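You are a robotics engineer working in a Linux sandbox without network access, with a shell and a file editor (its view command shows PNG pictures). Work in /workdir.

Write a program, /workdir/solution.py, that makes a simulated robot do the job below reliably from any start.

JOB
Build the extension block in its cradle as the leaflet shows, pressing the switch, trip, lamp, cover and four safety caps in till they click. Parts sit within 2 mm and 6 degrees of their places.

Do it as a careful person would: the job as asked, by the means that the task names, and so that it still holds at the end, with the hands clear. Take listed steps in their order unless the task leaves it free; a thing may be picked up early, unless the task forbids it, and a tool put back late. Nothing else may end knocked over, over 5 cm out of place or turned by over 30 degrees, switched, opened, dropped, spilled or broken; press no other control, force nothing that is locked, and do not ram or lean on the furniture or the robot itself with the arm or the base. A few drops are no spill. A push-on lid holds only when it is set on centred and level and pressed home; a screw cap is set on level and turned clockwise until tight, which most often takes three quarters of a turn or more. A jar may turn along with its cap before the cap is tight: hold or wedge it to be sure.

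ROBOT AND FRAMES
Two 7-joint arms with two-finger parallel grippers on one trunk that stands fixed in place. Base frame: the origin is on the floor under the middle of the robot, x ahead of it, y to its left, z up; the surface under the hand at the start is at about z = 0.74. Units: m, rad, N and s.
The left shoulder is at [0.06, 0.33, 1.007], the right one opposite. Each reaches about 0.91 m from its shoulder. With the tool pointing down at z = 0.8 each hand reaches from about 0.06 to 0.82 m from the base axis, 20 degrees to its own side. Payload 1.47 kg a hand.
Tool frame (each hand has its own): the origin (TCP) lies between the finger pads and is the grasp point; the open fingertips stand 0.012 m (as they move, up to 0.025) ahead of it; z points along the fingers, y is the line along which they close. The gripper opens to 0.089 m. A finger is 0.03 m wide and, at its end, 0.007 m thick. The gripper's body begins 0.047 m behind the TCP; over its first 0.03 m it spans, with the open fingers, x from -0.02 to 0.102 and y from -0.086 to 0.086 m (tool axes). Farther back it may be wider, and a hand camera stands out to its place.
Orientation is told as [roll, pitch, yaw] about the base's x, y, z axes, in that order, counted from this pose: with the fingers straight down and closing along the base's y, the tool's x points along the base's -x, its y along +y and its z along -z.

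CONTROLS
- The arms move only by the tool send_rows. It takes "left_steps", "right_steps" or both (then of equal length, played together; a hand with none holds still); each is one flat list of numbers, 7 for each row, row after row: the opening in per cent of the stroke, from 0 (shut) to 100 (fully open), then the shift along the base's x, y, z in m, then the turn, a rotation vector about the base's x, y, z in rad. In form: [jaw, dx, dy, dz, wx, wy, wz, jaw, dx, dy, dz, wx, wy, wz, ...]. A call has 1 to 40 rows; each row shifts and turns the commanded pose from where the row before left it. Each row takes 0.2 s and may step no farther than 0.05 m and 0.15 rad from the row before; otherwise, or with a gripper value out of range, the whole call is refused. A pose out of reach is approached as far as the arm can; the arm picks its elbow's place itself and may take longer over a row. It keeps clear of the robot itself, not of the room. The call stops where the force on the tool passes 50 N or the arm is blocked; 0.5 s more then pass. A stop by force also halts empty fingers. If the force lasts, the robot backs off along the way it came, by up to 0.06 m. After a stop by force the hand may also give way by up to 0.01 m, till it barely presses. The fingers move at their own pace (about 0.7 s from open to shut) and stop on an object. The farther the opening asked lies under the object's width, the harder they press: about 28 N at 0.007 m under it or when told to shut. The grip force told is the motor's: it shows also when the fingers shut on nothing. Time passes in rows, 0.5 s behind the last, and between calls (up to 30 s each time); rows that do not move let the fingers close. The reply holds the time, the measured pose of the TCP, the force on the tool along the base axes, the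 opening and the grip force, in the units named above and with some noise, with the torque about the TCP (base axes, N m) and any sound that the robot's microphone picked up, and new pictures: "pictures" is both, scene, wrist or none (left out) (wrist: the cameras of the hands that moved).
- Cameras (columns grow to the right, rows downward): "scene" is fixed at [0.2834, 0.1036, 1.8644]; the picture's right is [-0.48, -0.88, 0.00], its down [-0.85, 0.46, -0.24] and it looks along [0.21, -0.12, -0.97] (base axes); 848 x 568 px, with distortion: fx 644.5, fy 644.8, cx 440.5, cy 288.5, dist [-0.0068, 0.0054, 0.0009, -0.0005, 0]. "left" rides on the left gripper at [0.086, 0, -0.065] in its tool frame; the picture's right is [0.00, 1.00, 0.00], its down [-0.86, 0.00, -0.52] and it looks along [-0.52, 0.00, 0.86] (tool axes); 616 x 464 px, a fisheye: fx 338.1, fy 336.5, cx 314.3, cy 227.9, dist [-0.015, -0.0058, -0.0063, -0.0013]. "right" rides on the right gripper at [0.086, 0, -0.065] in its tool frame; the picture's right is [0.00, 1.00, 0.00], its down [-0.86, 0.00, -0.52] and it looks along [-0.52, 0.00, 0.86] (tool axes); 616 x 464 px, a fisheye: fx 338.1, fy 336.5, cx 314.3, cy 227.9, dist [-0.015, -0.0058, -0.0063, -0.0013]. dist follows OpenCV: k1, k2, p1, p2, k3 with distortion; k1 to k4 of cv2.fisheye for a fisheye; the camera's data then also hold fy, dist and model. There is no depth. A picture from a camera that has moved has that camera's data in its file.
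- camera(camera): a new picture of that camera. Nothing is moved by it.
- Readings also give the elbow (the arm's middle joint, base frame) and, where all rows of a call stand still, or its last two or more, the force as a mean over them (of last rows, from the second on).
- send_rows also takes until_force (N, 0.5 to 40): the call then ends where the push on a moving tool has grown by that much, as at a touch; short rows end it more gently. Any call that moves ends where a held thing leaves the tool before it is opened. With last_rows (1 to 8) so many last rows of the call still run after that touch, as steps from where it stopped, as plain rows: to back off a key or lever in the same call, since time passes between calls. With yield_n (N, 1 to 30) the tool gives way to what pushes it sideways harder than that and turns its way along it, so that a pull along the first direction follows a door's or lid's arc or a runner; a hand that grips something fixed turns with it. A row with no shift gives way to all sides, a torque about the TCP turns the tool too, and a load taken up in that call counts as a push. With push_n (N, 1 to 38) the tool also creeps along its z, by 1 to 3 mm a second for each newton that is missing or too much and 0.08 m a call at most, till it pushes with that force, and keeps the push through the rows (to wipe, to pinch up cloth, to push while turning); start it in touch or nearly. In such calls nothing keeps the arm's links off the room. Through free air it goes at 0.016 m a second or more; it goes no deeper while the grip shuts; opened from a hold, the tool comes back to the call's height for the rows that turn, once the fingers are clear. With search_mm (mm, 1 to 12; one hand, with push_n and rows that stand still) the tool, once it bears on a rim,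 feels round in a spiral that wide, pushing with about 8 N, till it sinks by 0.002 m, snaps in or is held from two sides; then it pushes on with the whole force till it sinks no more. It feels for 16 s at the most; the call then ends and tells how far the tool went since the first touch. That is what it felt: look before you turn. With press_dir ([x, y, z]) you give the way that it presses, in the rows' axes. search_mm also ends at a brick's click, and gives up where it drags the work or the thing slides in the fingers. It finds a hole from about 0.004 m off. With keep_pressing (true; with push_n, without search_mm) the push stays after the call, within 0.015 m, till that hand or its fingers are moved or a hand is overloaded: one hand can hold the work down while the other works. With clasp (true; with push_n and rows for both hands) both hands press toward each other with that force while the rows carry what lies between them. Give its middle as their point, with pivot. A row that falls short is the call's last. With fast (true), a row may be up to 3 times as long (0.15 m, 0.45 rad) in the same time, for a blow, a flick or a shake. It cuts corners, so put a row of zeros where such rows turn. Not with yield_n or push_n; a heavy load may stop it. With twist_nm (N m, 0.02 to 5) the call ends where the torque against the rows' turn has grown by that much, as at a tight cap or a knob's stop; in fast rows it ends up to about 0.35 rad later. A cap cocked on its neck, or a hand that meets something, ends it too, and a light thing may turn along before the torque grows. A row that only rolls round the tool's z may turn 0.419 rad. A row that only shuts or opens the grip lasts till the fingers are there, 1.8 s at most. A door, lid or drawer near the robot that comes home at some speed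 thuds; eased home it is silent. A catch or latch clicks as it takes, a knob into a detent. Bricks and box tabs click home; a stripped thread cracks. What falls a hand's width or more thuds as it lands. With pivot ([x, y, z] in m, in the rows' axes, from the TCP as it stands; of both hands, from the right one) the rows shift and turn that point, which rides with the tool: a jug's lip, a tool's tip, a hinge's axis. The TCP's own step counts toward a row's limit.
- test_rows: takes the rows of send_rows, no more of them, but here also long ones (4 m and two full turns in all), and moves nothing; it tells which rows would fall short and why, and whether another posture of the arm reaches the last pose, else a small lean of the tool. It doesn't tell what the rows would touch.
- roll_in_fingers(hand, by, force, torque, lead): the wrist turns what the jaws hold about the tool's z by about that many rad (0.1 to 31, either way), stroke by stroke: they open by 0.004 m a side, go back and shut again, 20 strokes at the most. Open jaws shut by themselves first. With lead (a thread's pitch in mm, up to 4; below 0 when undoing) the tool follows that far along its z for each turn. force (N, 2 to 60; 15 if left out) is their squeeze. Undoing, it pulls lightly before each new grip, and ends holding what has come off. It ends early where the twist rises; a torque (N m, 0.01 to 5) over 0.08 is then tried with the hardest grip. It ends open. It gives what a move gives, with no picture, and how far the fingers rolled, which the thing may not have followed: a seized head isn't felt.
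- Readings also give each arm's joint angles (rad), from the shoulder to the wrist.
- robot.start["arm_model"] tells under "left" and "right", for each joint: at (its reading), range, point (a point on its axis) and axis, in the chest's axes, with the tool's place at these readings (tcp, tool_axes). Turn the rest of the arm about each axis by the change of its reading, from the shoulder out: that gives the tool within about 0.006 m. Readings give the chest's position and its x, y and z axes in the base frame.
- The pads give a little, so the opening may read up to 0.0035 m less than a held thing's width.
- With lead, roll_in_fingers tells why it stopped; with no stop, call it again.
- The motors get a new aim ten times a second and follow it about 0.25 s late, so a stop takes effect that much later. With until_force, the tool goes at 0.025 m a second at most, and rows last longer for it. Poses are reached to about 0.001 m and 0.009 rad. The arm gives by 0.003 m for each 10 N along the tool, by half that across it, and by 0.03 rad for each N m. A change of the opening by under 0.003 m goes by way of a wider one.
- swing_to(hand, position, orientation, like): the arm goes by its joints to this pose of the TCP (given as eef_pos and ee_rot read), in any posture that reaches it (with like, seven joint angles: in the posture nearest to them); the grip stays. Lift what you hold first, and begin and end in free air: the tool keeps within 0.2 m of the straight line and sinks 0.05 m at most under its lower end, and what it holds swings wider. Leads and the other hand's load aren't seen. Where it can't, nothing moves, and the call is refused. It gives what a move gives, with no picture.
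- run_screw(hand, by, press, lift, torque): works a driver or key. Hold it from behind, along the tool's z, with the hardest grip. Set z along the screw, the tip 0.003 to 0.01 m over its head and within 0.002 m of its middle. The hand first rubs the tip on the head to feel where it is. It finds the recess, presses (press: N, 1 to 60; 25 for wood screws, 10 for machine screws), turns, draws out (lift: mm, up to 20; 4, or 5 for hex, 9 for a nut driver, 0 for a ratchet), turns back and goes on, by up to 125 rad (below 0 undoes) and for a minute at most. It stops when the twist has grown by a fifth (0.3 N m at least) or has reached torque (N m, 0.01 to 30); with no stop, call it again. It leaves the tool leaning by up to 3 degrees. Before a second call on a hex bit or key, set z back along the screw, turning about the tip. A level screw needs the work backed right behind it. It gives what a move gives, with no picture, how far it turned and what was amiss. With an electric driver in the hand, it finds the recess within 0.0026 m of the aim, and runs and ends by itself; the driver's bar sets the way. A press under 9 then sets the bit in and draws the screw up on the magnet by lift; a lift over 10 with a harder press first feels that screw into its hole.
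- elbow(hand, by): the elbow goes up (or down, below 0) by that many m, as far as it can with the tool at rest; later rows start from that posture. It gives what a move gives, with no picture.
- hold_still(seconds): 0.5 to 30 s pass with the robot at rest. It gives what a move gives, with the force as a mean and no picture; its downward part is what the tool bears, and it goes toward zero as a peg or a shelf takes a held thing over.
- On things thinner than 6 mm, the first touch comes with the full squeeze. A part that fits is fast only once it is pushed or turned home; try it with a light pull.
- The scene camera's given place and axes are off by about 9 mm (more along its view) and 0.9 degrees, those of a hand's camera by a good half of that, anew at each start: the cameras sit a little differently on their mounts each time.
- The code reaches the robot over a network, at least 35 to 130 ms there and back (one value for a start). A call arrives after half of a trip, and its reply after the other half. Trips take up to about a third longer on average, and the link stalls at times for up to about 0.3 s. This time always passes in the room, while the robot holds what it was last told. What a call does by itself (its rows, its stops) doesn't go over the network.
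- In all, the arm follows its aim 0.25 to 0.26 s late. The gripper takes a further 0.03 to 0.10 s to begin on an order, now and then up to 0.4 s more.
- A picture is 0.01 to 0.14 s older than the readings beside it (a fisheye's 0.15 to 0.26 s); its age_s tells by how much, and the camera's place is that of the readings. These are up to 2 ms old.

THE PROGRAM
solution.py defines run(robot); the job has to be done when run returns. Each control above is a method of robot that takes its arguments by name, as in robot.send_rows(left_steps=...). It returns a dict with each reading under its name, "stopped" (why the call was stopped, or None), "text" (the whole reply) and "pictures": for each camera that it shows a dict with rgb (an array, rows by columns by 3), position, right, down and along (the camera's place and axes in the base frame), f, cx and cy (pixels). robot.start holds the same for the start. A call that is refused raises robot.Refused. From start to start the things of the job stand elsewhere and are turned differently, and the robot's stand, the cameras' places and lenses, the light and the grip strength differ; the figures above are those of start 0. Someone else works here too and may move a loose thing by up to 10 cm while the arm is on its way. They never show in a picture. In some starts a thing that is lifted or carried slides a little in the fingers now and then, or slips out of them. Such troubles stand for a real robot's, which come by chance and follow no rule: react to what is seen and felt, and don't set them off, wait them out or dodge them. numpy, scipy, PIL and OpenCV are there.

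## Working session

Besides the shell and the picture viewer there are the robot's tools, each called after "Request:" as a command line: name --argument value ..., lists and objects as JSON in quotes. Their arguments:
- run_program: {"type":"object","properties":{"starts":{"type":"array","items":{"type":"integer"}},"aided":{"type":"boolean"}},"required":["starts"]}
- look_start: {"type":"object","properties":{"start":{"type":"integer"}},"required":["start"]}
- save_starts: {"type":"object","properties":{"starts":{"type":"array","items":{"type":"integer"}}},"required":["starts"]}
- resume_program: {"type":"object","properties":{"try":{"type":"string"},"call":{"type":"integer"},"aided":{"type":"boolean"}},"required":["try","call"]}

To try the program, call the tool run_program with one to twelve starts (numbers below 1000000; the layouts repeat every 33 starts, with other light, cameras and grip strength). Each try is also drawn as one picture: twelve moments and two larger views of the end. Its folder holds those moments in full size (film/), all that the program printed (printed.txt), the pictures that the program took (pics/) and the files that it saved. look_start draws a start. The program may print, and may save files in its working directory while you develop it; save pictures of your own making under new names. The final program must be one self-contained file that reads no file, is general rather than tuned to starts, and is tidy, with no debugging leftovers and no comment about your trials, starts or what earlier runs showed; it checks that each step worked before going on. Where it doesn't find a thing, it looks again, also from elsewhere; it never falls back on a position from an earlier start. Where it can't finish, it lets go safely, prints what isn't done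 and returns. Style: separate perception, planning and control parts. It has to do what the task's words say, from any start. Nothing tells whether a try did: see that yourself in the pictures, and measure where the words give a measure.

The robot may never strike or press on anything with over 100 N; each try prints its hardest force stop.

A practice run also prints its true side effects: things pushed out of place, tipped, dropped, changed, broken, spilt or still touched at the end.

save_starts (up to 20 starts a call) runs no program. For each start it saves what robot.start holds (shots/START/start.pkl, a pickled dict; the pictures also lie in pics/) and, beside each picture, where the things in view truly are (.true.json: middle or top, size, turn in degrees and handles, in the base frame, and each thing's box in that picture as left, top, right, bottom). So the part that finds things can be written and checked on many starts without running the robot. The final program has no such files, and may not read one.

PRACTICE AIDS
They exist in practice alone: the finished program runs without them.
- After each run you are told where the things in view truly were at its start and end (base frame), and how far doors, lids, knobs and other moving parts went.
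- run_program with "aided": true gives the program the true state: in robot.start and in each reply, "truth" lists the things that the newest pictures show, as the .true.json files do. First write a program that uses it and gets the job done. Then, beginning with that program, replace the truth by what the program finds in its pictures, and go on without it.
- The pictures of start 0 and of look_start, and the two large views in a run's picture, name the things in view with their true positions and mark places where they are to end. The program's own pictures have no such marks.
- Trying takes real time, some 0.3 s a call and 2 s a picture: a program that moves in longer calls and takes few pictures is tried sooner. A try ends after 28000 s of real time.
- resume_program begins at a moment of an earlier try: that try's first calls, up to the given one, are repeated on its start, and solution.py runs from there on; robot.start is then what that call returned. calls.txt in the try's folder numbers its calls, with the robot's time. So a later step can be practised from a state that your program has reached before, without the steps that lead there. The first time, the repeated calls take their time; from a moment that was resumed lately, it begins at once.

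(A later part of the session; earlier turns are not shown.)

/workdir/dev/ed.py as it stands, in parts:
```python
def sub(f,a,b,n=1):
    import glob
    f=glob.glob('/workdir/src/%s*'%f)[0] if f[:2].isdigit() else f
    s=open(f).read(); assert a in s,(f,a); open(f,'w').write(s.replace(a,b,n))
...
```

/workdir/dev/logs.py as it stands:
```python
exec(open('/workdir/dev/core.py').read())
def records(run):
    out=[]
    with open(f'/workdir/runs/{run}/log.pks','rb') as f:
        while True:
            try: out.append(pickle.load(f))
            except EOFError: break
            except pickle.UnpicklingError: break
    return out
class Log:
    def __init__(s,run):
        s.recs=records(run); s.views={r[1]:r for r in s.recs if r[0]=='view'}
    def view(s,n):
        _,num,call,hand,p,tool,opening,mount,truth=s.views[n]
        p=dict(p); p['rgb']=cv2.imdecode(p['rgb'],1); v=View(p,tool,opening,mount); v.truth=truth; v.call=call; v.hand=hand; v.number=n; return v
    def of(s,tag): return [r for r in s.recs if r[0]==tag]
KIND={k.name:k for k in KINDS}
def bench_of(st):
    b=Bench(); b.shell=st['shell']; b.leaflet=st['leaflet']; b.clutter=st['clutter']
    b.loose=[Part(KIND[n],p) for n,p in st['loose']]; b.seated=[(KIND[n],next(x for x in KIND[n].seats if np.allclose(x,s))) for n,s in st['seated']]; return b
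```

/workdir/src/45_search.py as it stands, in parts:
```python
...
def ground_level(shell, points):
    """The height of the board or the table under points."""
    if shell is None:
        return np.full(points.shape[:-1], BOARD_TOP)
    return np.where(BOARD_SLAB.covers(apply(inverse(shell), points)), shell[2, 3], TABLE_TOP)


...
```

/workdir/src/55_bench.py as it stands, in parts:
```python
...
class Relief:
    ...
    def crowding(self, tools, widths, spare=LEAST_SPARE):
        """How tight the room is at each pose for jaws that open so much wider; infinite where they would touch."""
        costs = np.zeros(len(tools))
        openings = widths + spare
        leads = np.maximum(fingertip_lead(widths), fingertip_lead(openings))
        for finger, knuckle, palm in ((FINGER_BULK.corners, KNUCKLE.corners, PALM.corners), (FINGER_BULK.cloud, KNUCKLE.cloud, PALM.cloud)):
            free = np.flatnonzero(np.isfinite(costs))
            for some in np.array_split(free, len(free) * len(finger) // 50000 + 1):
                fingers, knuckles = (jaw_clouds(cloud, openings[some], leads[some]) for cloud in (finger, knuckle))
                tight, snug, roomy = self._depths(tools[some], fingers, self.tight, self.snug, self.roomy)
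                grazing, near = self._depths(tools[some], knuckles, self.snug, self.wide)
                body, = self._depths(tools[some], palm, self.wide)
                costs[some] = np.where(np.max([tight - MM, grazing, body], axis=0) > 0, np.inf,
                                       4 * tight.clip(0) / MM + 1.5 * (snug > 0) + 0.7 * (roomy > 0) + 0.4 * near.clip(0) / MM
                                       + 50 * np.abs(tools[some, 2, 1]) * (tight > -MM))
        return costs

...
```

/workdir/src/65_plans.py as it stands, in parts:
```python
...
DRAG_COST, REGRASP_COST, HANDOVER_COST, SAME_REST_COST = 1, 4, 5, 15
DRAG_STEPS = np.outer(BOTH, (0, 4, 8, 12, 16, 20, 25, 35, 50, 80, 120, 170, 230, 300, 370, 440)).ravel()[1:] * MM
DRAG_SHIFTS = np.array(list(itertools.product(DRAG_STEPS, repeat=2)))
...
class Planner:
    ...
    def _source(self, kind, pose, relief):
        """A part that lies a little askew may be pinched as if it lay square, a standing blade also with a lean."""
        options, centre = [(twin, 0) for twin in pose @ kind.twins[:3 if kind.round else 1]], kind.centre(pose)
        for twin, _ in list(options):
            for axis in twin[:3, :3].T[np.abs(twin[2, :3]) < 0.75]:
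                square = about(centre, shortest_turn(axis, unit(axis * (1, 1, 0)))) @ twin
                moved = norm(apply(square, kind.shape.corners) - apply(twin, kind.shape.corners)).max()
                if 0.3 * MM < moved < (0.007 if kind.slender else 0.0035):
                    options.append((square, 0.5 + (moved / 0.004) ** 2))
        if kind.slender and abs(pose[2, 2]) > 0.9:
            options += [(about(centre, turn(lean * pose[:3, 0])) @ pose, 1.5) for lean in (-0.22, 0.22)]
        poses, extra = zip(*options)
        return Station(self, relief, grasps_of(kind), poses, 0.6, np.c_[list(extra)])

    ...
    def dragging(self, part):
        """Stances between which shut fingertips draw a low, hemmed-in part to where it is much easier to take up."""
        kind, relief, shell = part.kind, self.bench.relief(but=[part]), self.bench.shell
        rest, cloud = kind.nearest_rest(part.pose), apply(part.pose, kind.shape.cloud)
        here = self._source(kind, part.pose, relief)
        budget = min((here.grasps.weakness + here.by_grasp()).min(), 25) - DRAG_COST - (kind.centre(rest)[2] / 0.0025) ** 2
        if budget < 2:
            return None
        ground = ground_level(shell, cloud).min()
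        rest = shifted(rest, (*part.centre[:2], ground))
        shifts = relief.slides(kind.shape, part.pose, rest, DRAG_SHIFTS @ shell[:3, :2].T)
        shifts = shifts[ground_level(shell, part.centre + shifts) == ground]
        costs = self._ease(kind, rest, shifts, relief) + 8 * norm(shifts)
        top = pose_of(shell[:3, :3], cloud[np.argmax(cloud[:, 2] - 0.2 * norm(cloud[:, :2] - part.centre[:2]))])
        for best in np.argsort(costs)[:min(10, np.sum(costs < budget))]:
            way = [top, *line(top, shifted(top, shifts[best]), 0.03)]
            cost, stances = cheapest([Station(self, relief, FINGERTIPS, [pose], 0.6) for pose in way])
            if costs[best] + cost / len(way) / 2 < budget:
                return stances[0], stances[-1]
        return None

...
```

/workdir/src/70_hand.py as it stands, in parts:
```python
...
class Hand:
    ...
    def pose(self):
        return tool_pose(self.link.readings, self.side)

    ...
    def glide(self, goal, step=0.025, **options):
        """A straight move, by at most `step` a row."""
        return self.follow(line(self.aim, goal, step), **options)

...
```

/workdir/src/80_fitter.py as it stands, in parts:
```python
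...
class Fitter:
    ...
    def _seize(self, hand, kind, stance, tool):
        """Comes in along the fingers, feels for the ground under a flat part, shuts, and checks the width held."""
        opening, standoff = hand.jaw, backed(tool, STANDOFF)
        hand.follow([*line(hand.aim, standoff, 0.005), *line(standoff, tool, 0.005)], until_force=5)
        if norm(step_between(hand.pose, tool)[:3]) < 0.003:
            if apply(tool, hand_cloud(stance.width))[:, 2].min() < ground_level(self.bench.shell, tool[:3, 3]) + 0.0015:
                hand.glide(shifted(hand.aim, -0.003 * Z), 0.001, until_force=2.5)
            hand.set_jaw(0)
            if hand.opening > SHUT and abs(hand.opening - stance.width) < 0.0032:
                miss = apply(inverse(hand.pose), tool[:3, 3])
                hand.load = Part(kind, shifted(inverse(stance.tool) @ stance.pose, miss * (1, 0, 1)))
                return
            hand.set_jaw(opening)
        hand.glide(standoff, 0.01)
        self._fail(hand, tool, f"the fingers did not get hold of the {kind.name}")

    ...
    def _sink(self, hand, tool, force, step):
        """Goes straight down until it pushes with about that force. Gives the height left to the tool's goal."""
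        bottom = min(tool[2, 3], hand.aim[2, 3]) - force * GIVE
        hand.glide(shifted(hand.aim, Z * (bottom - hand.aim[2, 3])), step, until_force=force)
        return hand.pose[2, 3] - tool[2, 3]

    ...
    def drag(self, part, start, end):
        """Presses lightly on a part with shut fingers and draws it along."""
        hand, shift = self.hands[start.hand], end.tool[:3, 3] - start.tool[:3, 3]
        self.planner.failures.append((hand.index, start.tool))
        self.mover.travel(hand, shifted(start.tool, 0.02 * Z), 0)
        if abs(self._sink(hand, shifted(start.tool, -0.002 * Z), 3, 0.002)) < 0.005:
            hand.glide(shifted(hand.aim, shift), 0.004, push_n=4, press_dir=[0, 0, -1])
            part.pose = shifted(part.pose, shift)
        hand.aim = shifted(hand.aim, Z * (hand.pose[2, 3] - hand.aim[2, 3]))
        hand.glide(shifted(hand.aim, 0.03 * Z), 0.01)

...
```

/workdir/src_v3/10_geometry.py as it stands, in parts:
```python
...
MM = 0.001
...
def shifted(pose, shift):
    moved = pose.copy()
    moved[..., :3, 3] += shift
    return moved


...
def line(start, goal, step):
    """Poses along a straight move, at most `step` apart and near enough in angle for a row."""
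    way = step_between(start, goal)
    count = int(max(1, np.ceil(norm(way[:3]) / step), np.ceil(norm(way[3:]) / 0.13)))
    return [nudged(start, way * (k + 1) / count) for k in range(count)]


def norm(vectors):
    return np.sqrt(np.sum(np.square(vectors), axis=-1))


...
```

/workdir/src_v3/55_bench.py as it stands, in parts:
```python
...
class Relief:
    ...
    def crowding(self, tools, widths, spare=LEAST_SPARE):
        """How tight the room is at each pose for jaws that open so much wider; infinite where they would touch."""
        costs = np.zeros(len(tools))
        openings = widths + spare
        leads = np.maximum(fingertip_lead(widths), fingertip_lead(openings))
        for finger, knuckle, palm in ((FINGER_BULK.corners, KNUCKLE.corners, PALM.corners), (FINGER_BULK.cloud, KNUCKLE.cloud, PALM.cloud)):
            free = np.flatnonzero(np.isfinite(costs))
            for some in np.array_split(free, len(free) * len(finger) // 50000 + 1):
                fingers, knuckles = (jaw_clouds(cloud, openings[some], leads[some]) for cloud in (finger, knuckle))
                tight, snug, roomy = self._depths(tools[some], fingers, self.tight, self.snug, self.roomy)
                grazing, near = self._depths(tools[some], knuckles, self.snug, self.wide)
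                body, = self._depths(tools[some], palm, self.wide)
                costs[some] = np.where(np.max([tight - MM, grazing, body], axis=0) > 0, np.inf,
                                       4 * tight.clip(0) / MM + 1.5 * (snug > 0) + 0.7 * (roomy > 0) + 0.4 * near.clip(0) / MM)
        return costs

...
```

```bash
cd /workdir; cat src/75_scout.py src/45_search.py
```

```text
# ======================================================================================
# Control: going to look
# ======================================================================================

# The point looked at (y outward), the tool's pitch and the camera's distance.
SURVEY_LOOKS = ((0.48, 0.35, 0.45, 0.26), (0.73, 0.35, 0.05, 0.28), (0.73, 0.11, 0.05, 0.28), (0.48, 0.11, 0.45, 0.26))
# The tool's yaw and pitch, the camera's distance, the jaws' opening, and how far along the shell it looks.
CALIBRATION_LOOKS = ((0, 0.45, 0.2, 0.089, 0.08), (0, -0.15, 0.16, 0.045, -0.07), (1.57, 0, 0.17, 0.02, 0.06),
                     (2.9, 0.3, 0.17, 0.066, -0.03), (4.5, 0.3, 0.19, 0.03, 0.04))
SEARCH_POINTS = [np.array([x, y, TABLE_TOP]) for x in (0.42, 0.62, 0.78) for y in (0, 0.22, -0.22, 0.44, -0.44)]


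class Scout:
    """Moves the cameras to where they are needed and keeps the picture of the bench up to date."""

    def __init__(self, hands, bench, mover):
        self.hands, self.bench, self.mover = hands, bench, mover
        self.heading = 0.4

    def _look_from(self, hand, tools, jaw=STROKE):
        """The view from the first of some poses that the arm reaches, as a list of one or none."""
        for tool in tools:
            if hand.arm.posture(tool) is not None and self.mover.reach(hand, tool, jaw):
                return [hand.look()]
        return []

    def _look_at(self, point, distance, part=None):
        """Views of a point, or of a part there, from two sides, by the hand that is nearer or out already."""
        relief, screens = self.bench.relief(), self.bench.relief(but=[part]) if part else Relief()
        for hand in sorted(self.hands, key=lambda h: 0.12 * self.mover.parked(h) - h.arm.outward * point[1]):
            tools = viewpoints(hand.arm, relief, screens, point, distance, self.heading)
            if tools:
                return [view for tool in tools for view in self._look_from(hand, [tool])]
        return []

    def _finder(self, views):
        return Finder([Evidence(view, self.bench.shell) for view in views], self.bench.shell)

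    def survey(self):
        """Finds the shell, trues up both cameras on it, and then finds everything else."""
        bench, views, shells = self.bench, [], []
        for hand in self.hands:
            own = []
            for x, y, pitch, distance in SURVEY_LOOKS:
                point = np.array([x, y * hand.arm.outward, BOARD_TOP])
                yaw = np.arctan2(*(point - hand.arm.shoulder)[1::-1]) + self.heading * hand.arm.outward
                own += self._look_from(hand, [camera_pose(point, distance, attitude(yaw, p)) for p in (pitch, pitch - 0.25)])
            shells.append(self._calibrate(hand, shells[0] if shells else self._finder(own).find_shell()))
            bench.shell = nudged(shells[0], step_between(shells[0], shells[-1]) / 2)
            for view in own:
                view.set_mount(hand.mount)
            views += own
        finder = self._finder(views)
        bench.leaflet = finder.find_leaflet()
        finder.blank([(LEAFLET, bench.leaflet)])
        bench.loose = finder.take_stock(bench.missing())
        bench.clutter = finder.clutter()

    def _calibrate(self, hand, shell):
        views, outward = [], hand.arm.outward
        for yaw, pitch, distance, jaw, along in CALIBRATION_LOOKS:
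            point = shell[:3, 3] + (0, along * outward, 0.008)
            views += self._look_from(hand, [camera_pose(point, distance, attitude(outward * yaw + s, pitch)) for s in (0, 0.3, -0.3)], jaw)
        mount, shell, share = max((calibrate(views, start) for start in shell @ SHELL_KIND.twins), key=lambda fit: fit[2])
        if share < 0.5:
            raise Setback("the shell was not made out")
        hand.mount = mount
        return shell

    def search(self, kind):
        """Looks for a part whose place is not known: first where it was last, then everywhere."""
        bench = self.bench
        last = bench.last_seen.get(kind)
        for point in SEARCH_POINTS if last is None else [last, *sorted(SEARCH_POINTS, key=lambda p: norm(p - last))]:
            views = self._look_at(point, 0.22)
            if views:
                finder = self._finder(views)
                finder.blank([(LEAFLET, bench.leaflet), *bench.parts()])
                bench.loose += finder.take_stock(bench.missing(), (point[:2] - 0.16, point[:2] + 0.16))
            if any(part.kind is kind for part in bench.loose):
                return
        raise Setback(f"no {kind.name} was found")

    def inspect(self, part):
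        """Finds the exact pose of a part and of its neighbours. Gives the finder for a last look."""
        bench = self.bench
        finder = self._finder(self._look_at(part.centre, 0.14 + 0.25 * part.kind.shape.size[0], part))
        finder.blank([(LEAFLET, bench.leaflet)])
        for other in bench.loose:
            if other is not part and norm(other.centre - part.centre) < 0.05 + (other.kind.shape.size[0] + part.kind.shape.size[0]) / 2:
                sighting = finder.fit(other.kind, other.pose)
                if sighting.trust > 1 and sighting.seen > 1500:
                    other.pose = finder.settle(sighting).pose
        finder.blank(bench.parts(but=[part]))
        sighting = finder.identify(part, 0.04) if finder.sights else None
        if sighting is None:
            bench.lose(part)
            raise Setback(f"the {part.kind.name} is not where it was")
        part.pose = sighting.pose
        return finder

    def recheck(self, part, hand, finder):
        """A last look from just above a part. Gives the small motion by which its pose was corrected."""
        kind, before, last = part.kind, part.pose, self._finder([hand.look()])
        last.blank([(LEAFLET, self.bench.leaflet), *self.bench.parts(but=[part])])
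        finder = Finder(finder.sights + last.sights, finder.shell)
        part.pose = kind.nearest_twin(finder.confirm(finder.fit(kind, before, FINE)).pose, before)
        distance, angle = kind.offset(part.pose, before)
        if distance > 0.004 or angle > 0.2 or last.fit(kind, part.pose, FINE).traced < 0.5:
            raise Setback(f"the {kind.name} does not lie as it seemed to")
        return part.pose @ inverse(before)

    def check_load(self, hand, helper=None):
        """Finds how a part lies in the fingers, and trues up the shell behind it. Tells whether the part has slid."""
        load, views = hand.load, [each.look() for each in (hand, helper) if each]
        finder, tool = self._finder(views), views[0].tool
        if helper:
            finder.sights[0].blank(jaws(views[1].tool, views[1].opening))
            finder.sights[1].blank(jaws(tool, views[0].opening))
        seen = inverse(tool) @ finder.find_held(load.kind, tool @ load.pose, tool).pose
        slid = norm(apply(seen, load.kind.shape.corners) - apply(load.pose, load.kind.shape.corners)).max() > 0.0025
        load.pose = nudged(load.pose, step_between(load.pose, seen) * (1 if slid else 0.5))
        if not helper:
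            self._track(finder, [(load.kind.shape, tool @ load.pose)])
        return slid

    def _outside(self):
        """What shows of the block, with its place in the shell's frame."""
        return (COVER, COVER_KIND.seats[0]) if self.bench.covered else (SHELL, np.eye(4))

    def _track(self, finder, also=()):
        """Trues up the shell's pose, since the board can slide. Tells whether the block was made out."""
        bench, (shape, place) = self.bench, self._outside()
        others = [body for body in bench.parts() if body[0] is not shape]
        pose, found, share = finder.follow(shape, bench.shell @ place, [*others, *also])
        if found < 100 or share < 0.48:
            return False
        step = step_between(bench.shell, pose @ inverse(place))
        bench.shell = nudged(bench.shell, step * (1 - 1 / (1 + found / 400 + (norm(step[:3]) / 0.0009) ** 4)))
        return True

    def _sits(self, finder, kind, seat):
        goal = self.bench.shell @ seat
        sighting = finder.find_seated(kind, goal, [(SHELL, self.bench.shell), *self.bench.parts(but=[seat])])
        distance, angle = kind.offset(sighting.pose, goal)
        return sighting.traced > 0.8 and distance < 0.002 and angle < 0.11

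    def check_seat(self, kind, seat):
        """Whether a part is seen in its seat by the hand that has just left it, or else from two other sides."""
        views = [min(self.hands, key=self.mover.parked).look()]
        for again in (False, True):
            if again:
                views = self._look_at(kind.centre(self.bench.shell @ seat), 0.15 + 0.25 * kind.shape.size[0])
            finder = self._finder(views)
            if views and self._track(finder) and self._sits(finder, kind, seat):
                return True
        return False

    def audit(self):
        """Looks the block over from end to end. Gives those of its unlatched parts that are not seen in their seats."""
        bench = self.bench
        finder = self._finder([view for x in (-0.08, 0.05) for view in self._look_at(apply(bench.shell, x * X + 0.02 * Z), 0.17)])
        if not (finder.sights and self._track(finder)):
            self._find_block()
            raise Setback("the block was not where it had been")
        return [(kind, seat) for kind, seat in bench.seated
                if not (bench.covered or kind.clicks or kind.slender or self._sits(finder, kind, seat))]

    def _find_block(self):
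        """Looks for a block that has been moved a good way."""
        bench, (shape, place) = self.bench, self._outside()
        views, steps = self._look_at(bench.shell[:3, 3], 0.3), np.arange(-0.12, 0.13, 0.02)
        finder = Finder([Evidence(view) for view in views], None)
        pose = finder.find_upright(COVER_KIND if bench.covered else SHELL_KIND, bench.shell @ place, steps, steps, 4 * steps)
        if views and finder.follow(shape, pose, ())[2] > 0.35:
            bench.shell = finder.follow(shape, pose, ())[0] @ inverse(place)


# ======================================================================================
# Perception: finding things
# ======================================================================================

WORK_AREA = ((0.26, -0.62), (0.97, 0.62))


def ground_level(shell, points):
    """The height of the board or the table under points."""
    if shell is None:
        return np.full(points.shape[:-1], BOARD_TOP)
    return np.where(BOARD_SLAB.covers(apply(inverse(shell), points)), shell[2, 3], TABLE_TOP)


class Finder:
    """Searches a few sights for the things that lie on the bench."""

    CELL = 0.003

    def __init__(self, sights, shell):
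        self.sights, self.shell = sights, shell
        self.random = np.random.default_rng(0)

    def blank(self, bodies):
        for sight in self.sights:
            sight.blank(bodies)

    def consensus(self, area, colours, height):
        """A grid of points that high over the ground, and the share of the sights that see these colours there."""
        points = np.mgrid[area[0][0]:area[1][0]:self.CELL, area[0][1]:area[1][1]:self.CELL, 0:1][..., 0].transpose(1, 2, 0)
        points = points.astype(np.float32)
        points[..., 2] = ground_level(self.shell, points) + height
        sums, weights = np.zeros((2, *points.shape[:2]))
        for sight in self.sights:
            evidence, open_to_view = sight.at(points, np.array(colours)[:, None, None])
            weight = open_to_view * (0.25 / norm(points - sight.view.eye)) ** 4
            sums += weight * evidence.max(axis=0).clip(0)
            weights += weight
        return points, sums / (weights + 0.03)

    def _seeds(self, kind, area, count):
        """Places where the colours of a kind stand out."""
        points, values = self.consensus(area, [c for c in kind.shape.colours if c != HOLE], 0.007)
        spacing = int(max(0.009, 0.12 * kind.shape.size.max()) / self.CELL)
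        blur = 0.28 * np.median(kind.shape.size) / self.CELL
        values = cv2.GaussianBlur(values, (0, 0), blur) - cv2.GaussianBlur(values, (0, 0), 4 * blur)
        peaks = (values == cv2.dilate(values, np.ones((2 * spacing + 1,) * 2))) & (values > 0.04)
        return points[peaks][np.argsort(-values[peaks])][:count]

    def climb(self, kind, poses, scales, level, tries=24, stride=1):
        """Improves each pose by random steps of shrinking size, along the ground or in every way."""
        shape = kind.shape
        arms = np.sqrt(shape.size @ shape.size - shape.size ** 2) / 2
        spread = np.r_[0.002 + 0.08 * shape.size, 0.005 / arms]
        for scale in scales:
            steps = self.random.normal(size=(len(poses), tries, 6)) * spread * scale
            steps *= self.random.random(steps.shape) < 0.6
            steps[:, 0] = 0
            steps = steps.reshape(len(poses), -1, 3) @ np.swapaxes(poses[:, :3, :3], 1, 2)
            steps = steps.reshape(-1, 6) * ((1, 1, 0, 0, 0, 1) if level else 1)
            trials = np.repeat(poses, tries, axis=0)
            centres = apply_all(trials, shape.middle[None])[:, 0]
            trials[:, :3, :3] = Rotation.from_rotvec(steps[:, 3:]).as_matrix() @ trials[:, :3, :3]
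            trials[:, :3, 3] = centres + steps[:, :3] - trials[:, :3, :3] @ shape.middle
            net = coverage(self.sights, kind, trials, stride)[0].reshape(len(poses), tries)
            poses = trials.reshape(len(poses), tries, 4, 4)[np.arange(len(poses)), net.argmax(axis=1)]
        return poses, net.max(axis=1)

    def _guesses(self, kind, seeds, sectors):
        """For each seed and way of lying, the best turn within each of some sectors."""
        count = sectors * math.ceil(np.clip(kind.shape.size.max() / 0.003, 12, 48) / sectors)
        poses = np.array([shifted(turned_copies(rest, count), (*seed[:2], ground_level(self.shell, seed)))
                          for seed in seeds for rest in kind.rests]).reshape(-1, count // sectors, 4, 4)
        net = coverage(self.sights, kind, poses.reshape(-1, 4, 4), stride=3)[0].reshape(poses.shape[:2])
        return poses[np.arange(len(poses)), net.argmax(axis=1)]

    def spot(self, kind, area, count):
        """Rough poses of a kind at the likeliest few places of an area."""
        seeds = self._seeds(kind, area, 60)
        if len(seeds) == 0:
            return []
        poses = self._guesses(kind, seeds, 2).reshape(len(seeds), -1, 4, 4)
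        for scales, level, places, each in (((1.5, 1), True, 30, 4), ((2, 1.5, 1, 0.7), True, 16, 2), ((1, 0.7, 0.5), False, 16, 1)):
            moved, net = self.climb(kind, poses.reshape(-1, 4, 4), scales, level, stride=3)
            net = net.reshape(poses.shape[:2])
            kept = np.argsort(-net.max(axis=1))[:places, None]
            kept = kept, np.argsort(-net[kept[:, 0]], axis=1)[:, :each]
            poses, net = moved.reshape(poses.shape)[kept], net[kept]
        found = []
        for pose in poses[net > 0]:
            if not any(kind.overlaps(other, pose) for other in found):
                found.append(pose)
        return found[:count]

    def _showing(self, kind, pose):
        return [sight for sight in self.sights if coverage([sight], kind, pose[None])[1][0] > 20] or self.sights

    def fit(self, kind, pose, reaches=COARSE_TO_FINE[1:]):
        """The sighting nearest to a rough pose."""
        sights = self._showing(kind, pose)
        return Sighting(sights, kind, refine(sights, kind.shape, pose, FREE, reaches))

    def settle(self, free):
        """A sighting made to lie level on the ground, unless the part clearly leans on something."""
        kind, sights = free.kind, self._showing(free.kind, free.pose)
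        level = shifted(kind.nearest_rest(free.pose), (*free.centre[:2], ground_level(self.shell, free.centre)))
        if kind.slender:
            rolled = [about(free.centre, turn(roll * free.pose[:3, 0])) @ free.pose for roll in np.linspace(-0.9, 0.9, 11)]
            rolled = [refine(sights, kind.shape, pose, turned_spring(UNROLLED, pose), (4, *FINE)) for pose in rolled]
            free = max((Sighting(sights, kind, pose) for pose in rolled), key=Sighting.rank)
            free = max(free, self.fit(kind, free.pose, FINE), key=Sighting.rank)
        level = Sighting(sights, kind, refine(sights, kind.shape, level, LEVEL, FINE))
        apart = norm(apply(level.pose, kind.shape.corners) - apply(free.pose, kind.shape.corners)).max()
        if level.merit > free.merit * (0.74 if kind.slender else 0.9 if apart < 0.003 else 0.98):
            return level
        free.pose = shifted(free.pose, Z * max(0, TABLE_TOP - apply(free.pose, kind.shape.corners)[:, 2].min()))
        return free

    def _fit_best(self, kind, poses, count):
        """Sightings from those poses that have enough colour for them and differ in attitude."""
        net, rivals = coverage(self.sights, kind, np.array(poses))[0], []
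        for k in np.argsort(-net):
            if net[k] >= net.max() - 0.4 * abs(net.max()) and all(kind.offset(poses[k], r)[1] > 0.25 for r in rivals):
                rivals.append(poses[k])
        return [self.fit(kind, rival) for rival in rivals[:count]]

    def examine(self, kind, pose):
        """Tries every way of lying at the place of a rough pose; gives the best sighting."""
        level = self._guesses(kind, [kind.centre(pose)], 4)
        level = self.climb(kind, level, (1.5, 1, 0.7, 0.5, 0.4, 0.3), level=True, stride=2)[0]
        loose = self.climb(kind, np.array([pose, *level]), (1, 1, 0.7, 0.7, 0.5, 0.4, 0.3, 0.2), level=False, stride=2)[0]
        return self.confirm(max(self._fit_best(kind, [pose, *level, *loose], 8), key=Sighting.rank))

    def identify(self, part, radius):
        """The best sighting of a part at or near the place where it was last, or None."""
        kind, place = part.kind, part.centre[:2]
        others = [pose for pose in self.spot(kind, (place - radius, place + radius), 2) if kind.offset(pose, part.pose)[0] > 0.006]
        sightings = [self.examine(kind, pose) for pose in (part.pose, *others)]
        sightings = [s for s in sightings if s.trust > 1 and norm(s.centre[:2] - place) < 1.5 * radius]
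        return max(sightings, key=Sighting.rank, default=None)

    def confirm(self, sighting):
        """The best of a sighting and those attitudes that look much like it."""
        others = self._fit_best(sighting.kind, [sighting.pose @ flip for flip in sighting.kind.lookalikes], 8)
        return self.settle(max(sighting, *others, key=Sighting.rank))

    def take_stock(self, wanted, area=WORK_AREA):
        """Sightings of the kinds in a list, big ones first; what is found hides what is behind it."""
        wanted, found = list(wanted), []
        for least_skin in (0.02, 0.003, 0, 0):
            kinds = [kind for kind in KINDS if kind in wanted and kind.shape.skin_areas.sum() > least_skin]
            rivals = [self.fit(kind, pose) for kind in kinds for pose in self.spot(kind, area, wanted.count(kind) + 3)]
            for rival in sorted(rivals, key=lambda sighting: -sighting.quality):
                if rival.kind in wanted and rival.trust > 0.6 \
                        and coverage(self.sights, rival.kind, rival.pose[None])[1][0] > 0.5 * rival.seen:
                    sighting = self.examine(rival.kind, rival.pose)
                    if sighting.trust > 1:
                        wanted.remove(sighting.kind)
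                        found.append(sighting)
                        self.blank([sighting.body])
        return found

    def find_held(self, kind, pose, tool):
        """A part in the fingers, which may have slid between the pads. It lies in their shade, so edges alone count."""
        spring = turned_spring(IN_HAND, tool)
        slides = [(0, 0, 0), *(np.vstack([np.eye(3), -np.eye(3)]) * (0.005, 0.005, 0.25))]
        starts = [tool @ pose_of(turn(Y * angle), (x, 0, z)) @ inverse(tool) @ pose for x, z, angle in slides]
        unmoved, *slid = [Sighting(self.sights, kind, refine(self.sights, kind.shape, start, spring, reaches))
                          for start, reaches in [(pose, FINE), *((start, COARSE_TO_FINE) for start in starts)]]
        best = max(slid, key=lambda sighting: sighting.edges)
        return best if best.edges > 1.2 * unmoved.edges else unmoved

    def _hide_behind(self, bodies):
        for sight in self.sights:
            sight.blockers = bodies

    def find_seated(self, kind, pose, surroundings):
        """A part at or near its seat, where other things hide some of it."""
        self._hide_behind(surroundings)
        return Sighting(self.sights, kind, refine(self.sights, kind.shape, pose, NEAR_SEAT, FINE))

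    def follow(self, shape, pose, surroundings):
        """A big level thing that may have shifted: its pose, how many of its edge points were found, and their share."""
        def fitted(start):
            fit = refine(self.sights, shape, start, PLANAR, FINE)
            found = np.concatenate([matched_edges(sight, shape, fit, 2).found(1.0) for sight in self.sights])
            return fit, found.sum(), found.sum() / (len(found) + 1)

        self._hide_behind(surroundings)
        fits = [fitted(pose)]
        if fits[0][2] < 0.62:
            rough = refine(self.sights, shape, pose, PLANAR, (20, 12, 8, 4))
            fits += [fitted(shifted(rough, 0.0013 * way)) for way in (0, X, -X, Y, -Y)]
        return max(fits, key=lambda fit: fit[1])

    def clutter(self):
        """Points on top of whatever else lies about, such as cords and plugs."""
        points, taken = [], True
        for height in (0.004, 0.014):
            grid, share = self.consensus(WORK_AREA, [NOT_GROUND], height)
            taken = taken & (cv2.morphologyEx(share, cv2.MORPH_OPEN, np.ones((2, 2))) > 0.6)
            points.append(grid[taken] + height * Z)
        return np.vstack(points)

    def find_shell(self):
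        """The shell lies on the board; which end is which is left open."""
        return self.find_upright(SHELL_KIND, pose_of(position=BOARD_TOP * Z), np.arange(0.36, 0.76, 0.02),
                                 np.arange(-0.36, 0.37, 0.04), np.arange(20) * np.pi / 20)

    def find_upright(self, kind, frame, x, y, yaws):
        """The best level pose of a big thing, from a grid of places and turns in a frame."""
        poses = np.array([frame @ pose_of(rotation, (*place, 0)) for rotation in map(turn, np.outer(yaws, Z))
                          for place in itertools.product(x, y)])
        poses = poses[np.argsort(-coverage(self.sights, kind, poses)[0])[:8]]
        poses, net = self.climb(kind, poses, (1, 1, 0.7, 0.5, 0.4, 0.3), level=True)
        return poses[np.argmax(net)]

    def find_leaflet(self):
        """The leaflet stands behind the board and faces it."""
        pose = self.find_upright(LEAFLET_KIND, shifted(self.shell, Z * (TABLE_TOP - BOARD_TOP)),
                                 np.arange(-0.3, 0.3, 0.03), np.arange(0.19, 0.36, 0.01), np.arange(-0.2, 0.21, 0.05))
        return refine(self.sights, LEAFLET, pose, LEVEL, (25, 15, 9, 6, 4))
```

```bash
cd /workdir; cat dev/trace.py dev/ed.py dev/resume.py dev/p8.py build.py
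```

```text
# ---- development hooks
import pickle as _pk, time as _tm, traceback as _tb, zlib as _zl
np.set_printoptions(precision=1, suppress=True, linewidth=200)
_LOG = open('trace.txt', 'w', buffering=1); _PIC = open('log.pks', 'wb'); _S = {'n': 0, 'pic': 0, 'tag': ''}
_KEY = {'contact rail':'rail','terminal block':'terminal','cord entry':'entry','switch':'switch','trip':'trip','lamp':'lamp','outlet insert':'insert','cover':'cover','safety cap':'cap'}
def _say(*a): print('%4d %5.0f' % (_S['n'], _S.get('clock', 0)), *a, file=_LOG)
def _dump(*a): _pk.dump(a, _PIC); _PIC.flush()
def _true(kind, pose):
    c = kind.centre(pose); ts = [t for t in _S.get('truth') or [] if _KEY[kind.name] in t['name']]
    if not ts: return ''
    t = min(ts, key=lambda t: norm(c - t['centre']))
    return 'err%s tilt %.0f/%d' % ((c - t['centre']) * 1000, np.degrees(np.arccos(np.clip(pose[2, 2], -1, 1))), t['tilt'])
def _q(s): return 'f%.2f r%.2f s%.2f' % (s.fill, s.rim, s.sharp)
def _v(a): return '[' + ' '.join('%.1f' % x for x in a) + ']'
def _wrap(cls, name, after=None, before=None):
    old = getattr(cls, name)
    def new(self, *a, **k):
        if before: before(self, *a, **k)
        r = old(self, *a, **k)
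        if after: after(r, self, *a, **k)
        return r
    setattr(cls, name, new)
def _called(r, self, control, **k):
    _S['n'] += 1; _S['clock'] = r['clock']
    if r.get('truth'): _S['truth'] = r['truth']
    if r.get('heard'): _say('   heard', r['heard'])
    if r['stopped'] and 'until_force' in k and 'changed by as much' not in r['stopped'] and 'touch' not in r['stopped']: _say('   ?', r['stopped'][:110])
    if r['stopped'] and 'until_force' not in k or 'out of reach' in r['text'] or control != 'send_rows':
        _say('   !!', control, r['stopped'], [l for l in r['text'].split('\n') if not l.startswith(('left_', 'right_', 'clock', 'chest', 'truth'))][:4])
_wrap(Link, 'call', _called)
def _looked(v, hand):
    _S['pic'] += 1; v.number = _S['pic']; p = dict(hand.link.readings['pictures'][hand.side]); p['rgb'] = cv2.imencode('.png', v.rgb)[1]
    _dump('view', v.number, _S['n'], hand.index, p, v.tool, v.opening, hand.mount, hand.link.readings.get('truth'))
_wrap(Hand, 'look', _looked)
def _state(b): return dict(shell=b.shell, leaflet=b.leaflet, loose=[(p.kind.name, p.pose) for p in b.loose], seated=[(k.name, s) for k, s in b.seated], clutter=b.clutter)
def _surveyed(r, sc):
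    _say('survey', len(sc.bench.loose), 'missing', [k.name for k in sc.bench.missing()], 'shell', sc.bench.shell[:3, 3] * 1000, 'clutter', len(sc.bench.clutter), 'cpu %.0f' % _tm.process_time())
    _dump('survey', _state(sc.bench), [h.mount for h in sc.hands])
_wrap(Scout, 'survey', _surveyed)
_wrap(Scout, '_calibrate', lambda r, sc, hand, shell: _say('cal', hand.side, r[:3, 3] * 1000, 'from', shell[:3, 3] * 1000))
_wrap(Scout, 'search', lambda r, sc, kind: _say('  found', kind.name, [(p.centre * 1000) for p in sc.bench.loose if p.kind is kind]), lambda sc, kind: _say('  search', kind.name))
def _nums(f): return [s.view.number for s in f.sights]
def _ident(r, f, part, radius):
    _say('  seen', _nums(f), *((_v(r.centre * 1000), _true(part.kind, r.pose), _q(r)) if r else [None])); _dump('identify', _nums(f), part.kind.name, part.pose, r and r.pose, _state(_S['job'].bench))
_wrap(Finder, 'identify', _ident)
_wrap(Job, 'advance', None, lambda j, kind, seat: (_S.update(job=j), _say('==', kind.name, seat[:2, 3] * 1000, 'cpu %.0f' % _tm.process_time())))
def _desc(s):
    g = inverse(s.pose) @ s.tool
    return '%s t%.0f c%s tip%s' % ('LR'[s.hand], np.degrees(np.arccos(np.clip(-s.tool[2, 2], -1, 1))), 'xyz'[np.argmax(abs(g[:3, 1]))], (apply(g, Z * fingertip_lead(s.width)) * 1000).round().astype(int).tolist())
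def _planned(p, pl, part, *a, **k):
    _say('  plan', p and '%.1f %s %s-> %s %s' % (p.cost, _desc(p.pick), 'HANDOVER ' if p.handover else '', _desc(p.place), 'SEAT' if p.seats else 'mat%s' % (p.place.pose[:2, 3] * 1000)))
_wrap(Planner, 'plan', _planned); _wrap(Planner, 'clearing', _planned)
_wrap(Planner, 'dragging', lambda r, pl, part: r and _say('  drag', 'LR'[r[0].hand], r[0].tool[:3, 3] * 1000, 'by', (r[1].tool[:3, 3] - r[0].tool[:3, 3]) * 1000))
_wrap(Scout, 'recheck', lambda r, sc, part, hand, f: _say('  recheck', (part.centre - apply(inverse(r), part.centre)) * 1000, _true(part.kind, part.pose)))
_wrap(Fitter, '_seize', lambda r, ft, hand, kind, st, tool: _say('  seized w%.1f/%.1f' % (hand.opening * 1000, st.width * 1000), 'miss', apply(inverse(hand.pose), tool[:3, 3]) * 1000))
def _held(r, f, kind, pose, tool):
    d = step_between(*[inverse(tool) @ p @ pose_of(position=kind.shape.middle) for p in (pose, r.pose)])
    _say('  held', _nums(f), d[:3] * 1000, np.degrees(d[3:]), _q(r), _true(kind, r.pose), 'prior', _true(kind, pose)); _dump('held', _nums(f), kind.name, pose, tool, r.pose, _state(_S['job'].bench))
_wrap(Finder, 'find_held', _held)
def _force(h): return np.array(h.link.readings[h.side + '_wrist_force'])
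_wrap(Fitter, '_sink', lambda r, ft, hand, tool, force, step: _say('  sink', force, 'left %.1f' % (r * 1000), (hand.pose[:2, 3] - tool[:2, 3]) * 1000))
_wrap(Fitter, '_insert', lambda r, ft, hand, tool, probes: _say('  pushed', r, (hand.pose[:3, 3] - tool[:3, 3]) * 1000, 'F', _force(hand)))
def _seated(r, f, kind, pose, sur):
    d, a = kind.offset(r.pose, pose)
    _say('  seat', _nums(f), (r.centre - kind.centre(pose)) * 1000, '%.1f deg' % np.degrees(a), _q(r), 'true', _true(kind, pose)); _dump('seat', _nums(f), kind.name, pose, r.pose, _state(_S['job'].bench))
_wrap(Finder, 'find_seated', _seated)
_wrap(Fitter, 'press', lambda r, ft, k, s: _say('  pressed', k.name, r))
_wrap(Finder, 'follow', lambda r, f, shape, pose, sur: _say('  block', _nums(f), (r[0][:2, 3] - pose[:2, 3]) * 1000, 'yaw %.1f n %.0f share %.2f' % (turn_between(pose, r[0])[2] * 1000, r[1], r[2])))
_wrap(Scout, 'audit', lambda r, sc: _say('  audit', [k.name for k, _ in r]))
def _followed(r, h, poses, **k):
    d = step_between(h.aim, h.pose); _dump('call', _S['n'], h.index, h.aim, h.pose, _force(h), h.opening, h.jaw, len(poses), k, h.link.readings['stopped'], h.link.readings['text'] if not r else None, h.joints)
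_wrap(Hand, 'follow', _followed)
_wrap(Mover, '_unwind', lambda r, m, h: _say('  unwound', h.side, h.joints), lambda m, h: _say('  unwind', h.side, h.joints))
_old_init = Setback.__init__
def _init(self, *a): _old_init(self, *a); _say('  SETBACK', *a)
Setback.__init__ = _init
_run = run
def run(robot):
    try: _run(robot)
    except Exception: _say(_tb.format_exc()); raise
    finally: _say('END cpu %.0f' % _tm.process_time(), 'rss', __import__('resource').getrusage(0).ru_maxrss // 1024)
def sub(f,a,b,n=1):
    import glob
    f=glob.glob('/workdir/src/%s*'%f)[0] if f[:2].isdigit() else f
    s=open(f).read(); assert a in s,(f,a); open(f,'w').write(s.replace(a,b,n))
def between(f,a,b,new):
    import glob
    f=glob.glob('/workdir/src/%s*'%f)[0] if f[:2].isdigit() else f
    s=open(f).read(); i=s.index(a); j=s.index(b,i) if b else len(s); open(f,'w').write(s[:i]+new+s[j:])


def _resumed(robot, run, record):
    """A Job in the state that an earlier run had at an identify record (first view number)."""
    import types
    recs = []
    with open(f'/workdir/runs/{run}/log.pks', 'rb') as f:
        try:
            while True: recs.append(_pk.load(f))
        except EOFError: pass
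    now, first = robot.start, _pk.load(open('/workdir/shots/%s/start.pkl' % (int(run.split('start')[1])), 'rb'))
    proxy = types.SimpleNamespace(start=first, Refused=robot.Refused, **{k: getattr(robot, k) for k in ('send_rows', 'test_rows', 'swing_to', 'hold_still', 'camera')})
    job = Job(proxy); job.link.readings = now; _S['job'] = job; _S['truth'] = now.get('truth')
    for hand, mount in zip(job.hands, [r for r in recs if r[0] == 'survey'][0][2]):
        hand.mount, hand.aim, hand.jaw = mount, hand.pose, hand.opening
    st = [r for r in recs if r[0] == 'identify' and r[1][0] == record][0][5]; K = {k.name: k for k in KINDS}; b = job.bench
    b.shell, b.leaflet, b.clutter = st['shell'], st['leaflet'], st['clutter']
    b.loose = [Part(K[n], p) for n, p in st['loose']]
    b.seated = [(K[n], next(x for x in K[n].seats if np.allclose(x, s))) for n, s in st['seated']]
    _dump('survey', _state(b), [h.mount for h in job.hands])
    return job
exec(open('/workdir/dev/logs.py').read()); exec(open('/workdir/dev/p1.py').read().split('if __name__')[0].split('\n',1)[1])
np.set_printoptions(precision=1, suppress=True, linewidth=200); np.seterr(all='ignore')
for arg in sys.argv[1:]:
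  run,firsts=arg.split(':'); L=Log(run); st=pickle.load(open('shots/%s/start.pkl'%run.split('start')[1],'rb')); arms=[Arm(st,s) for s in ('left','right')]
  for first in firsts.split(','):
    rec=[r for r in L.of('identify') if r[1][0]==int(first)][0]
    b=bench_of(rec[5]); kind=KIND[rec[2]]; part=min((p for p in b.loose if p.kind is kind),key=lambda p:norm(p.centre-kind.centre(rec[3])))
    f=Finder([Evidence(L.view(n),b.shell) for n in rec[1]],b.shell); f.blank([(LEAFLET,b.leaflet)]); f.blank(b.parts(but=[part])); t=time.time(); s=f.identify(part,0.04); part.pose=pose=s.pose
    seat=next(s for s in kind.seats if not any(s is t for _,t in b.seated)); pl=Planner(b,arms); t1=time.time()-t; d=pl.dragging(part)
    S=pl._source(kind,pose,b.relief(but=[part])); g=S.grasps; tot=g.weakness[S.grasp_of]+S.costs.min(axis=0)
    p=pl.plan(part,seat)
    print(run,first,'%.0fs'%t1,'tilt %.0f'%np.degrees(np.arccos(pose[2,2])),'pitch %.1f'%(pose[2,0]*57),pdesc(p,kind),p and 'lean %.0f'%(p.pick.tool[2,1]*57))
    for i in np.argsort(tot)[:12:2]:
        k=S.grasp_of[i]; T=S.tools[i]
        if np.isfinite(tot[i]): print('      %.1f'%tot[i],'t%.0f lean %.0f'%(np.degrees(np.arccos(min(1,-T[2,2]))),T[2,1]*57),apply(g.poses[k],Z*fingertip_lead(g.widths[k]))*1000,'w%.1f weak %.1f strain %.1f low %.1f'%(g.widths[k]*1000,g.weakness[k],min(a.strain(T) for a in arms),apply(T,hand_cloud(g.widths[k]))[:,2].min()*1000-740))
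    if d:
        sh=d[1].tool[:3,3]-d[0].tool[:3,3]; part.pose=shifted(kind.nearest_rest(pose),(*(part.centre+sh)[:2],0.74)); p=pl.plan(part,seat)
        print('     drag','LR'[d[0].hand],sh*1000,'then',pdesc(p,kind),p and 'lean %.0f'%(p.pick.tool[2,1]*57))
import glob,sys
files=sorted(glob.glob('/workdir/src/*.py'))+['/workdir/'+a for a in sys.argv[1:]]
open('/workdir/solution.py','w').write(''.join(open(f).read() for f in files).rstrip()+'\n')
```

```bash
cd /workdir; cat > /tmp/e1.py <<'EOF'
exec(open('/workdir/dev/ed.py').read())
sub('80', '''ground_level(self.bench.shell, tool[:3, 3]) + 0.0015:
                hand.glide(shifted(hand.aim, -0.003 * Z), 0.001, until_force=2.5)''',
 '''ground_level(self.bench.shell, tool[:3, 3]) + 0.003:
                hand.glide(shifted(hand.aim, -0.005 * Z), 0.001, until_force=2.5)''')
sub('55', '''0.4 * near.clip(0) / MM
                                       + 50 * np.abs(tools[some, 2, 1]) * (tight > -MM))''', '''0.4 * near.clip(0) / MM)''')
sub('65', '''        """A part that lies a little askew may be pinched as if it lay square, a standing blade also with a lean."""''',
'''        """A part that lies a little askew may be pinched as if it lay square. A blade on its side has to be;
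        one that stands may also be pinched with a lean."""''')
sub('65', '''        if kind.slender and abs(pose[2, 2]) > 0.9:
''', '''        if kind.slender and abs(pose[2, 2]) < 0.5:
            options = [option for option in options if abs(option[0][2, 2]) < 0.05]
        elif kind.slender and abs(pose[2, 2]) > 0.9:
''')
sub('65', '''            way = [top, *line(top, shifted(top, shifts[best]), 0.03)]
''', '''            stroke = shifts[best] * min(1 / DRAG_SHARE, LONGEST_DRAG / norm(shifts[best]))
            way = [top, *line(top, shifted(top, stroke), 0.03)]
''')
sub('65', '''DRAG_STEPS = ''', '''DRAG_SHARE, LONGEST_DRAG = 0.8, 0.26  # a dragged part follows the fingertips by this share of their way
DRAG_STEPS = ''')
sub('80', '''        if abs(self._sink(hand, shifted(start.tool, -0.002 * Z), 3, 0.002)) < 0.005:
            hand.glide(shifted(hand.aim, shift), 0.004, push_n=4, press_dir=[0, 0, -1])
            part.pose = shifted(part.pose, shift)
''', '''        if self._sink(hand, shifted(start.tool, -0.002 * Z), 3, 0.002) < 0.004:
            hand.glide(shifted(hand.aim, shift), 0.004, push_n=4, press_dir=[0, 0, -1])
            part.pose = shifted(part.pose, DRAG_SHARE * shift)
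''')
EOF
python /tmp/e1.py && python build.py dev/trace.py && cat dev/core.py | head -20 && python dev/p8.py 020_start0:26,30 020_start14:26,31 2>&1 | cut -c1-200; grep -n "seen" runs/020_start0/trace.txt | head -8
```

```text
import glob,sys,os,pickle,time
os.environ.setdefault('OMP_NUM_THREADS','1'); os.environ.setdefault('OPENBLAS_NUM_THREADS','1')
for _f in sorted(glob.glob('/workdir/src/*.py')): exec(compile(open(_f).read(),_f,'exec'))
np.set_printoptions(precision=3,suppress=True,linewidth=200)
_R0=np.diag([-1.,1,-1])
def toolpose(last,h): return pose_of(Rotation.from_euler('xyz',last[h+'_ee_rot']).as_matrix()@_R0,last[h+'_eef_pos'])
def campose(p):
    M=np.array([p['right'],p['down'],p['along']]).T
    u,_,vt=np.linalg.svd(M); return pose_of(u@vt,p['position'])
def load(r): return pickle.load(open(f'/workdir/runs/{r}/log.pkl','rb'))
def mkview(e,mount=NOMINAL_MOUNT,mode='tool'):
    tag,h,o,last=e; p=o['pictures'][h]
    T=toolpose(last,h) if mode=='tool' else campose(p)@inverse(NOMINAL_MOUNT)
    v=View(p,T,last[h+'_width'],mount); v.tag=tag; v.hand=h; v.truth=o.get('truth'); v.last=last; v.pic=p
    return v
def overlay(view,bodies,S=4,pad=15,box=None,gamma=0.7,block=True,res=False):
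    P=[];ED=[]
    for sh,po in bodies:
        e=Edges(view,sh,po,([b for b in view.fingers() if sh is not FINGER]+[b for b in bodies if b[1] is not po]) if block else ()); e.locate(po); P.append(e.pixels); ED.append(e)
    A=np.vstack(P)
Traceback (most recent call last):
  File "/workdir/dev/p8.py", line 6, in <module>
    rec=[r for r in L.of('identify') if r[1][0]==int(first)][0]
        ~~~~~~~~~~~~~~~~~~~~~~~~~~~~~~~~~~~~~~~~~~~~~~~~~~~~^^^
IndexError: list index out of range
11:  49   151   seen [19, 20] [402.3 41.1 752.1] err[-0.7  0.1  0.1] tilt 4/4 f0.44 r0.65 s0.81
25:  74   223   seen [24, 25] [725.8 -108.5 742.7] err[-0.2 -0.5 -0.3] tilt 80/80 f0.87 r0.84 s0.65
30:  88   262   seen [27, 28] [721.0 -107.0 742.8] err[ 0.   0.  -0.2] tilt 80/80 f0.71 r0.82 s0.62
36: 102   304   seen [30, 31] [714.7 -105.7 742.8] err[ 0.7  0.3 -0.2] tilt 80/80 f0.62 r0.73 s0.65
41: 108   337   seen [32, 33] [714.3 -106.0 742.8] err[ 0.3 -0.  -0.2] tilt 80/80 f0.54 r0.81 s0.58
46: 114   365   seen [34, 35] [714.6 -105.9 742.8] err[ 0.6  0.1 -0.2] tilt 80/80 f0.60 r0.77 s0.63
51: 120   398   seen [36, 37] [714.2 -105.6 742.8] err[ 0.2  0.4 -0.2] tilt 80/80 f0.77 r0.85 s0.59
56: 126   425   seen [38, 39] [714.7 -105.8 742.8] err[ 0.7  0.2 -0.2] tilt 80/80 f0.80 r0.76 s0.66
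```

```bash
cd /workdir; python dev/p8.py 020_start0:24,30 020_start14:26,31 2>&1 | cut -c1-200
```

```text
020_start0 24 3s tilt 80 pitch -0.0 23.7 R t15 cz tip[11, -3, 7] H(56,66 z0.84) -> L t0 cy tip[-60, 0, 9] SEAT lean 0
      13.0 t15 lean -0 [11.  -2.6  7. ] w14.0 weak 7.1 strain 0.0 low 1.7
      13.3 t15 lean -0 [-30.5  -2.    7. ] w14.0 weak 5.1 strain 0.1 low 1.1
      13.6 t45 lean 0 [-5.6 -8.5  5.6] w11.2 weak 6.1 strain 0.0 low 1.1
      14.4 t30 lean -0 [-8.6 -5.1  5.6] w11.2 weak 6.8 strain 0.0 low 0.7
      15.2 t30 lean 0 [-31.7  -5.1   7. ] w14.0 weak 6.5 strain 0.0 low 0.7
      15.4 t15 lean -0 [-20.5  -0.8   7. ] w14.0 weak 4.7 strain 0.0 low -0.1
     drag R [  13.8 -259.6    0. ] then 15.4 R tnan cz tip[20, 1, 7] H(73,47 z0.85) -> L t0 cy tip[-20, 0, 10] SEAT lean -0
020_start0 30 4s tilt 80 pitch 0.0 NONE None
     drag R [  22.8 -259.     0. ] then 15.4 R tnan cz tip[20, 1, 7] H(81,42 z0.85) -> L t0 cy tip[-20, 0, 10] SEAT lean 0
020_start14 26 2s tilt 95 pitch -3.8 21.7 R t41 cz tip[-63, 7, 6] H(72,36 z0.85) -> L t0 cy tip[-20, 0, 9] SEAT lean -0
      12.8 t41 lean -0 [-63.4   6.8   5.6] w11.2 weak 6.3 strain 0.0 low 9.4
      13.0 t26 lean -0 [-48.9   4.8   7. ] w14.0 weak 8.1 strain 0.2 low 9.6
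      15.3 t41 lean -0 [-50.    7.6   7. ] w14.0 weak 8.6 strain 0.0 low 9.3
      15.6 t26 lean 0 [-49.7   6.1   7. ] w14.0 weak 13.6 strain 0.2 low 10.9
      16.5 t26 lean 0 [-26.4   5.7   5.6] w11.2 weak 8.8 strain 0.4 low 9.0
020_start14 31 2s tilt 80 pitch 0.0 NONE None
     drag R [   5.7 -259.9    0. ] then NONE None
```

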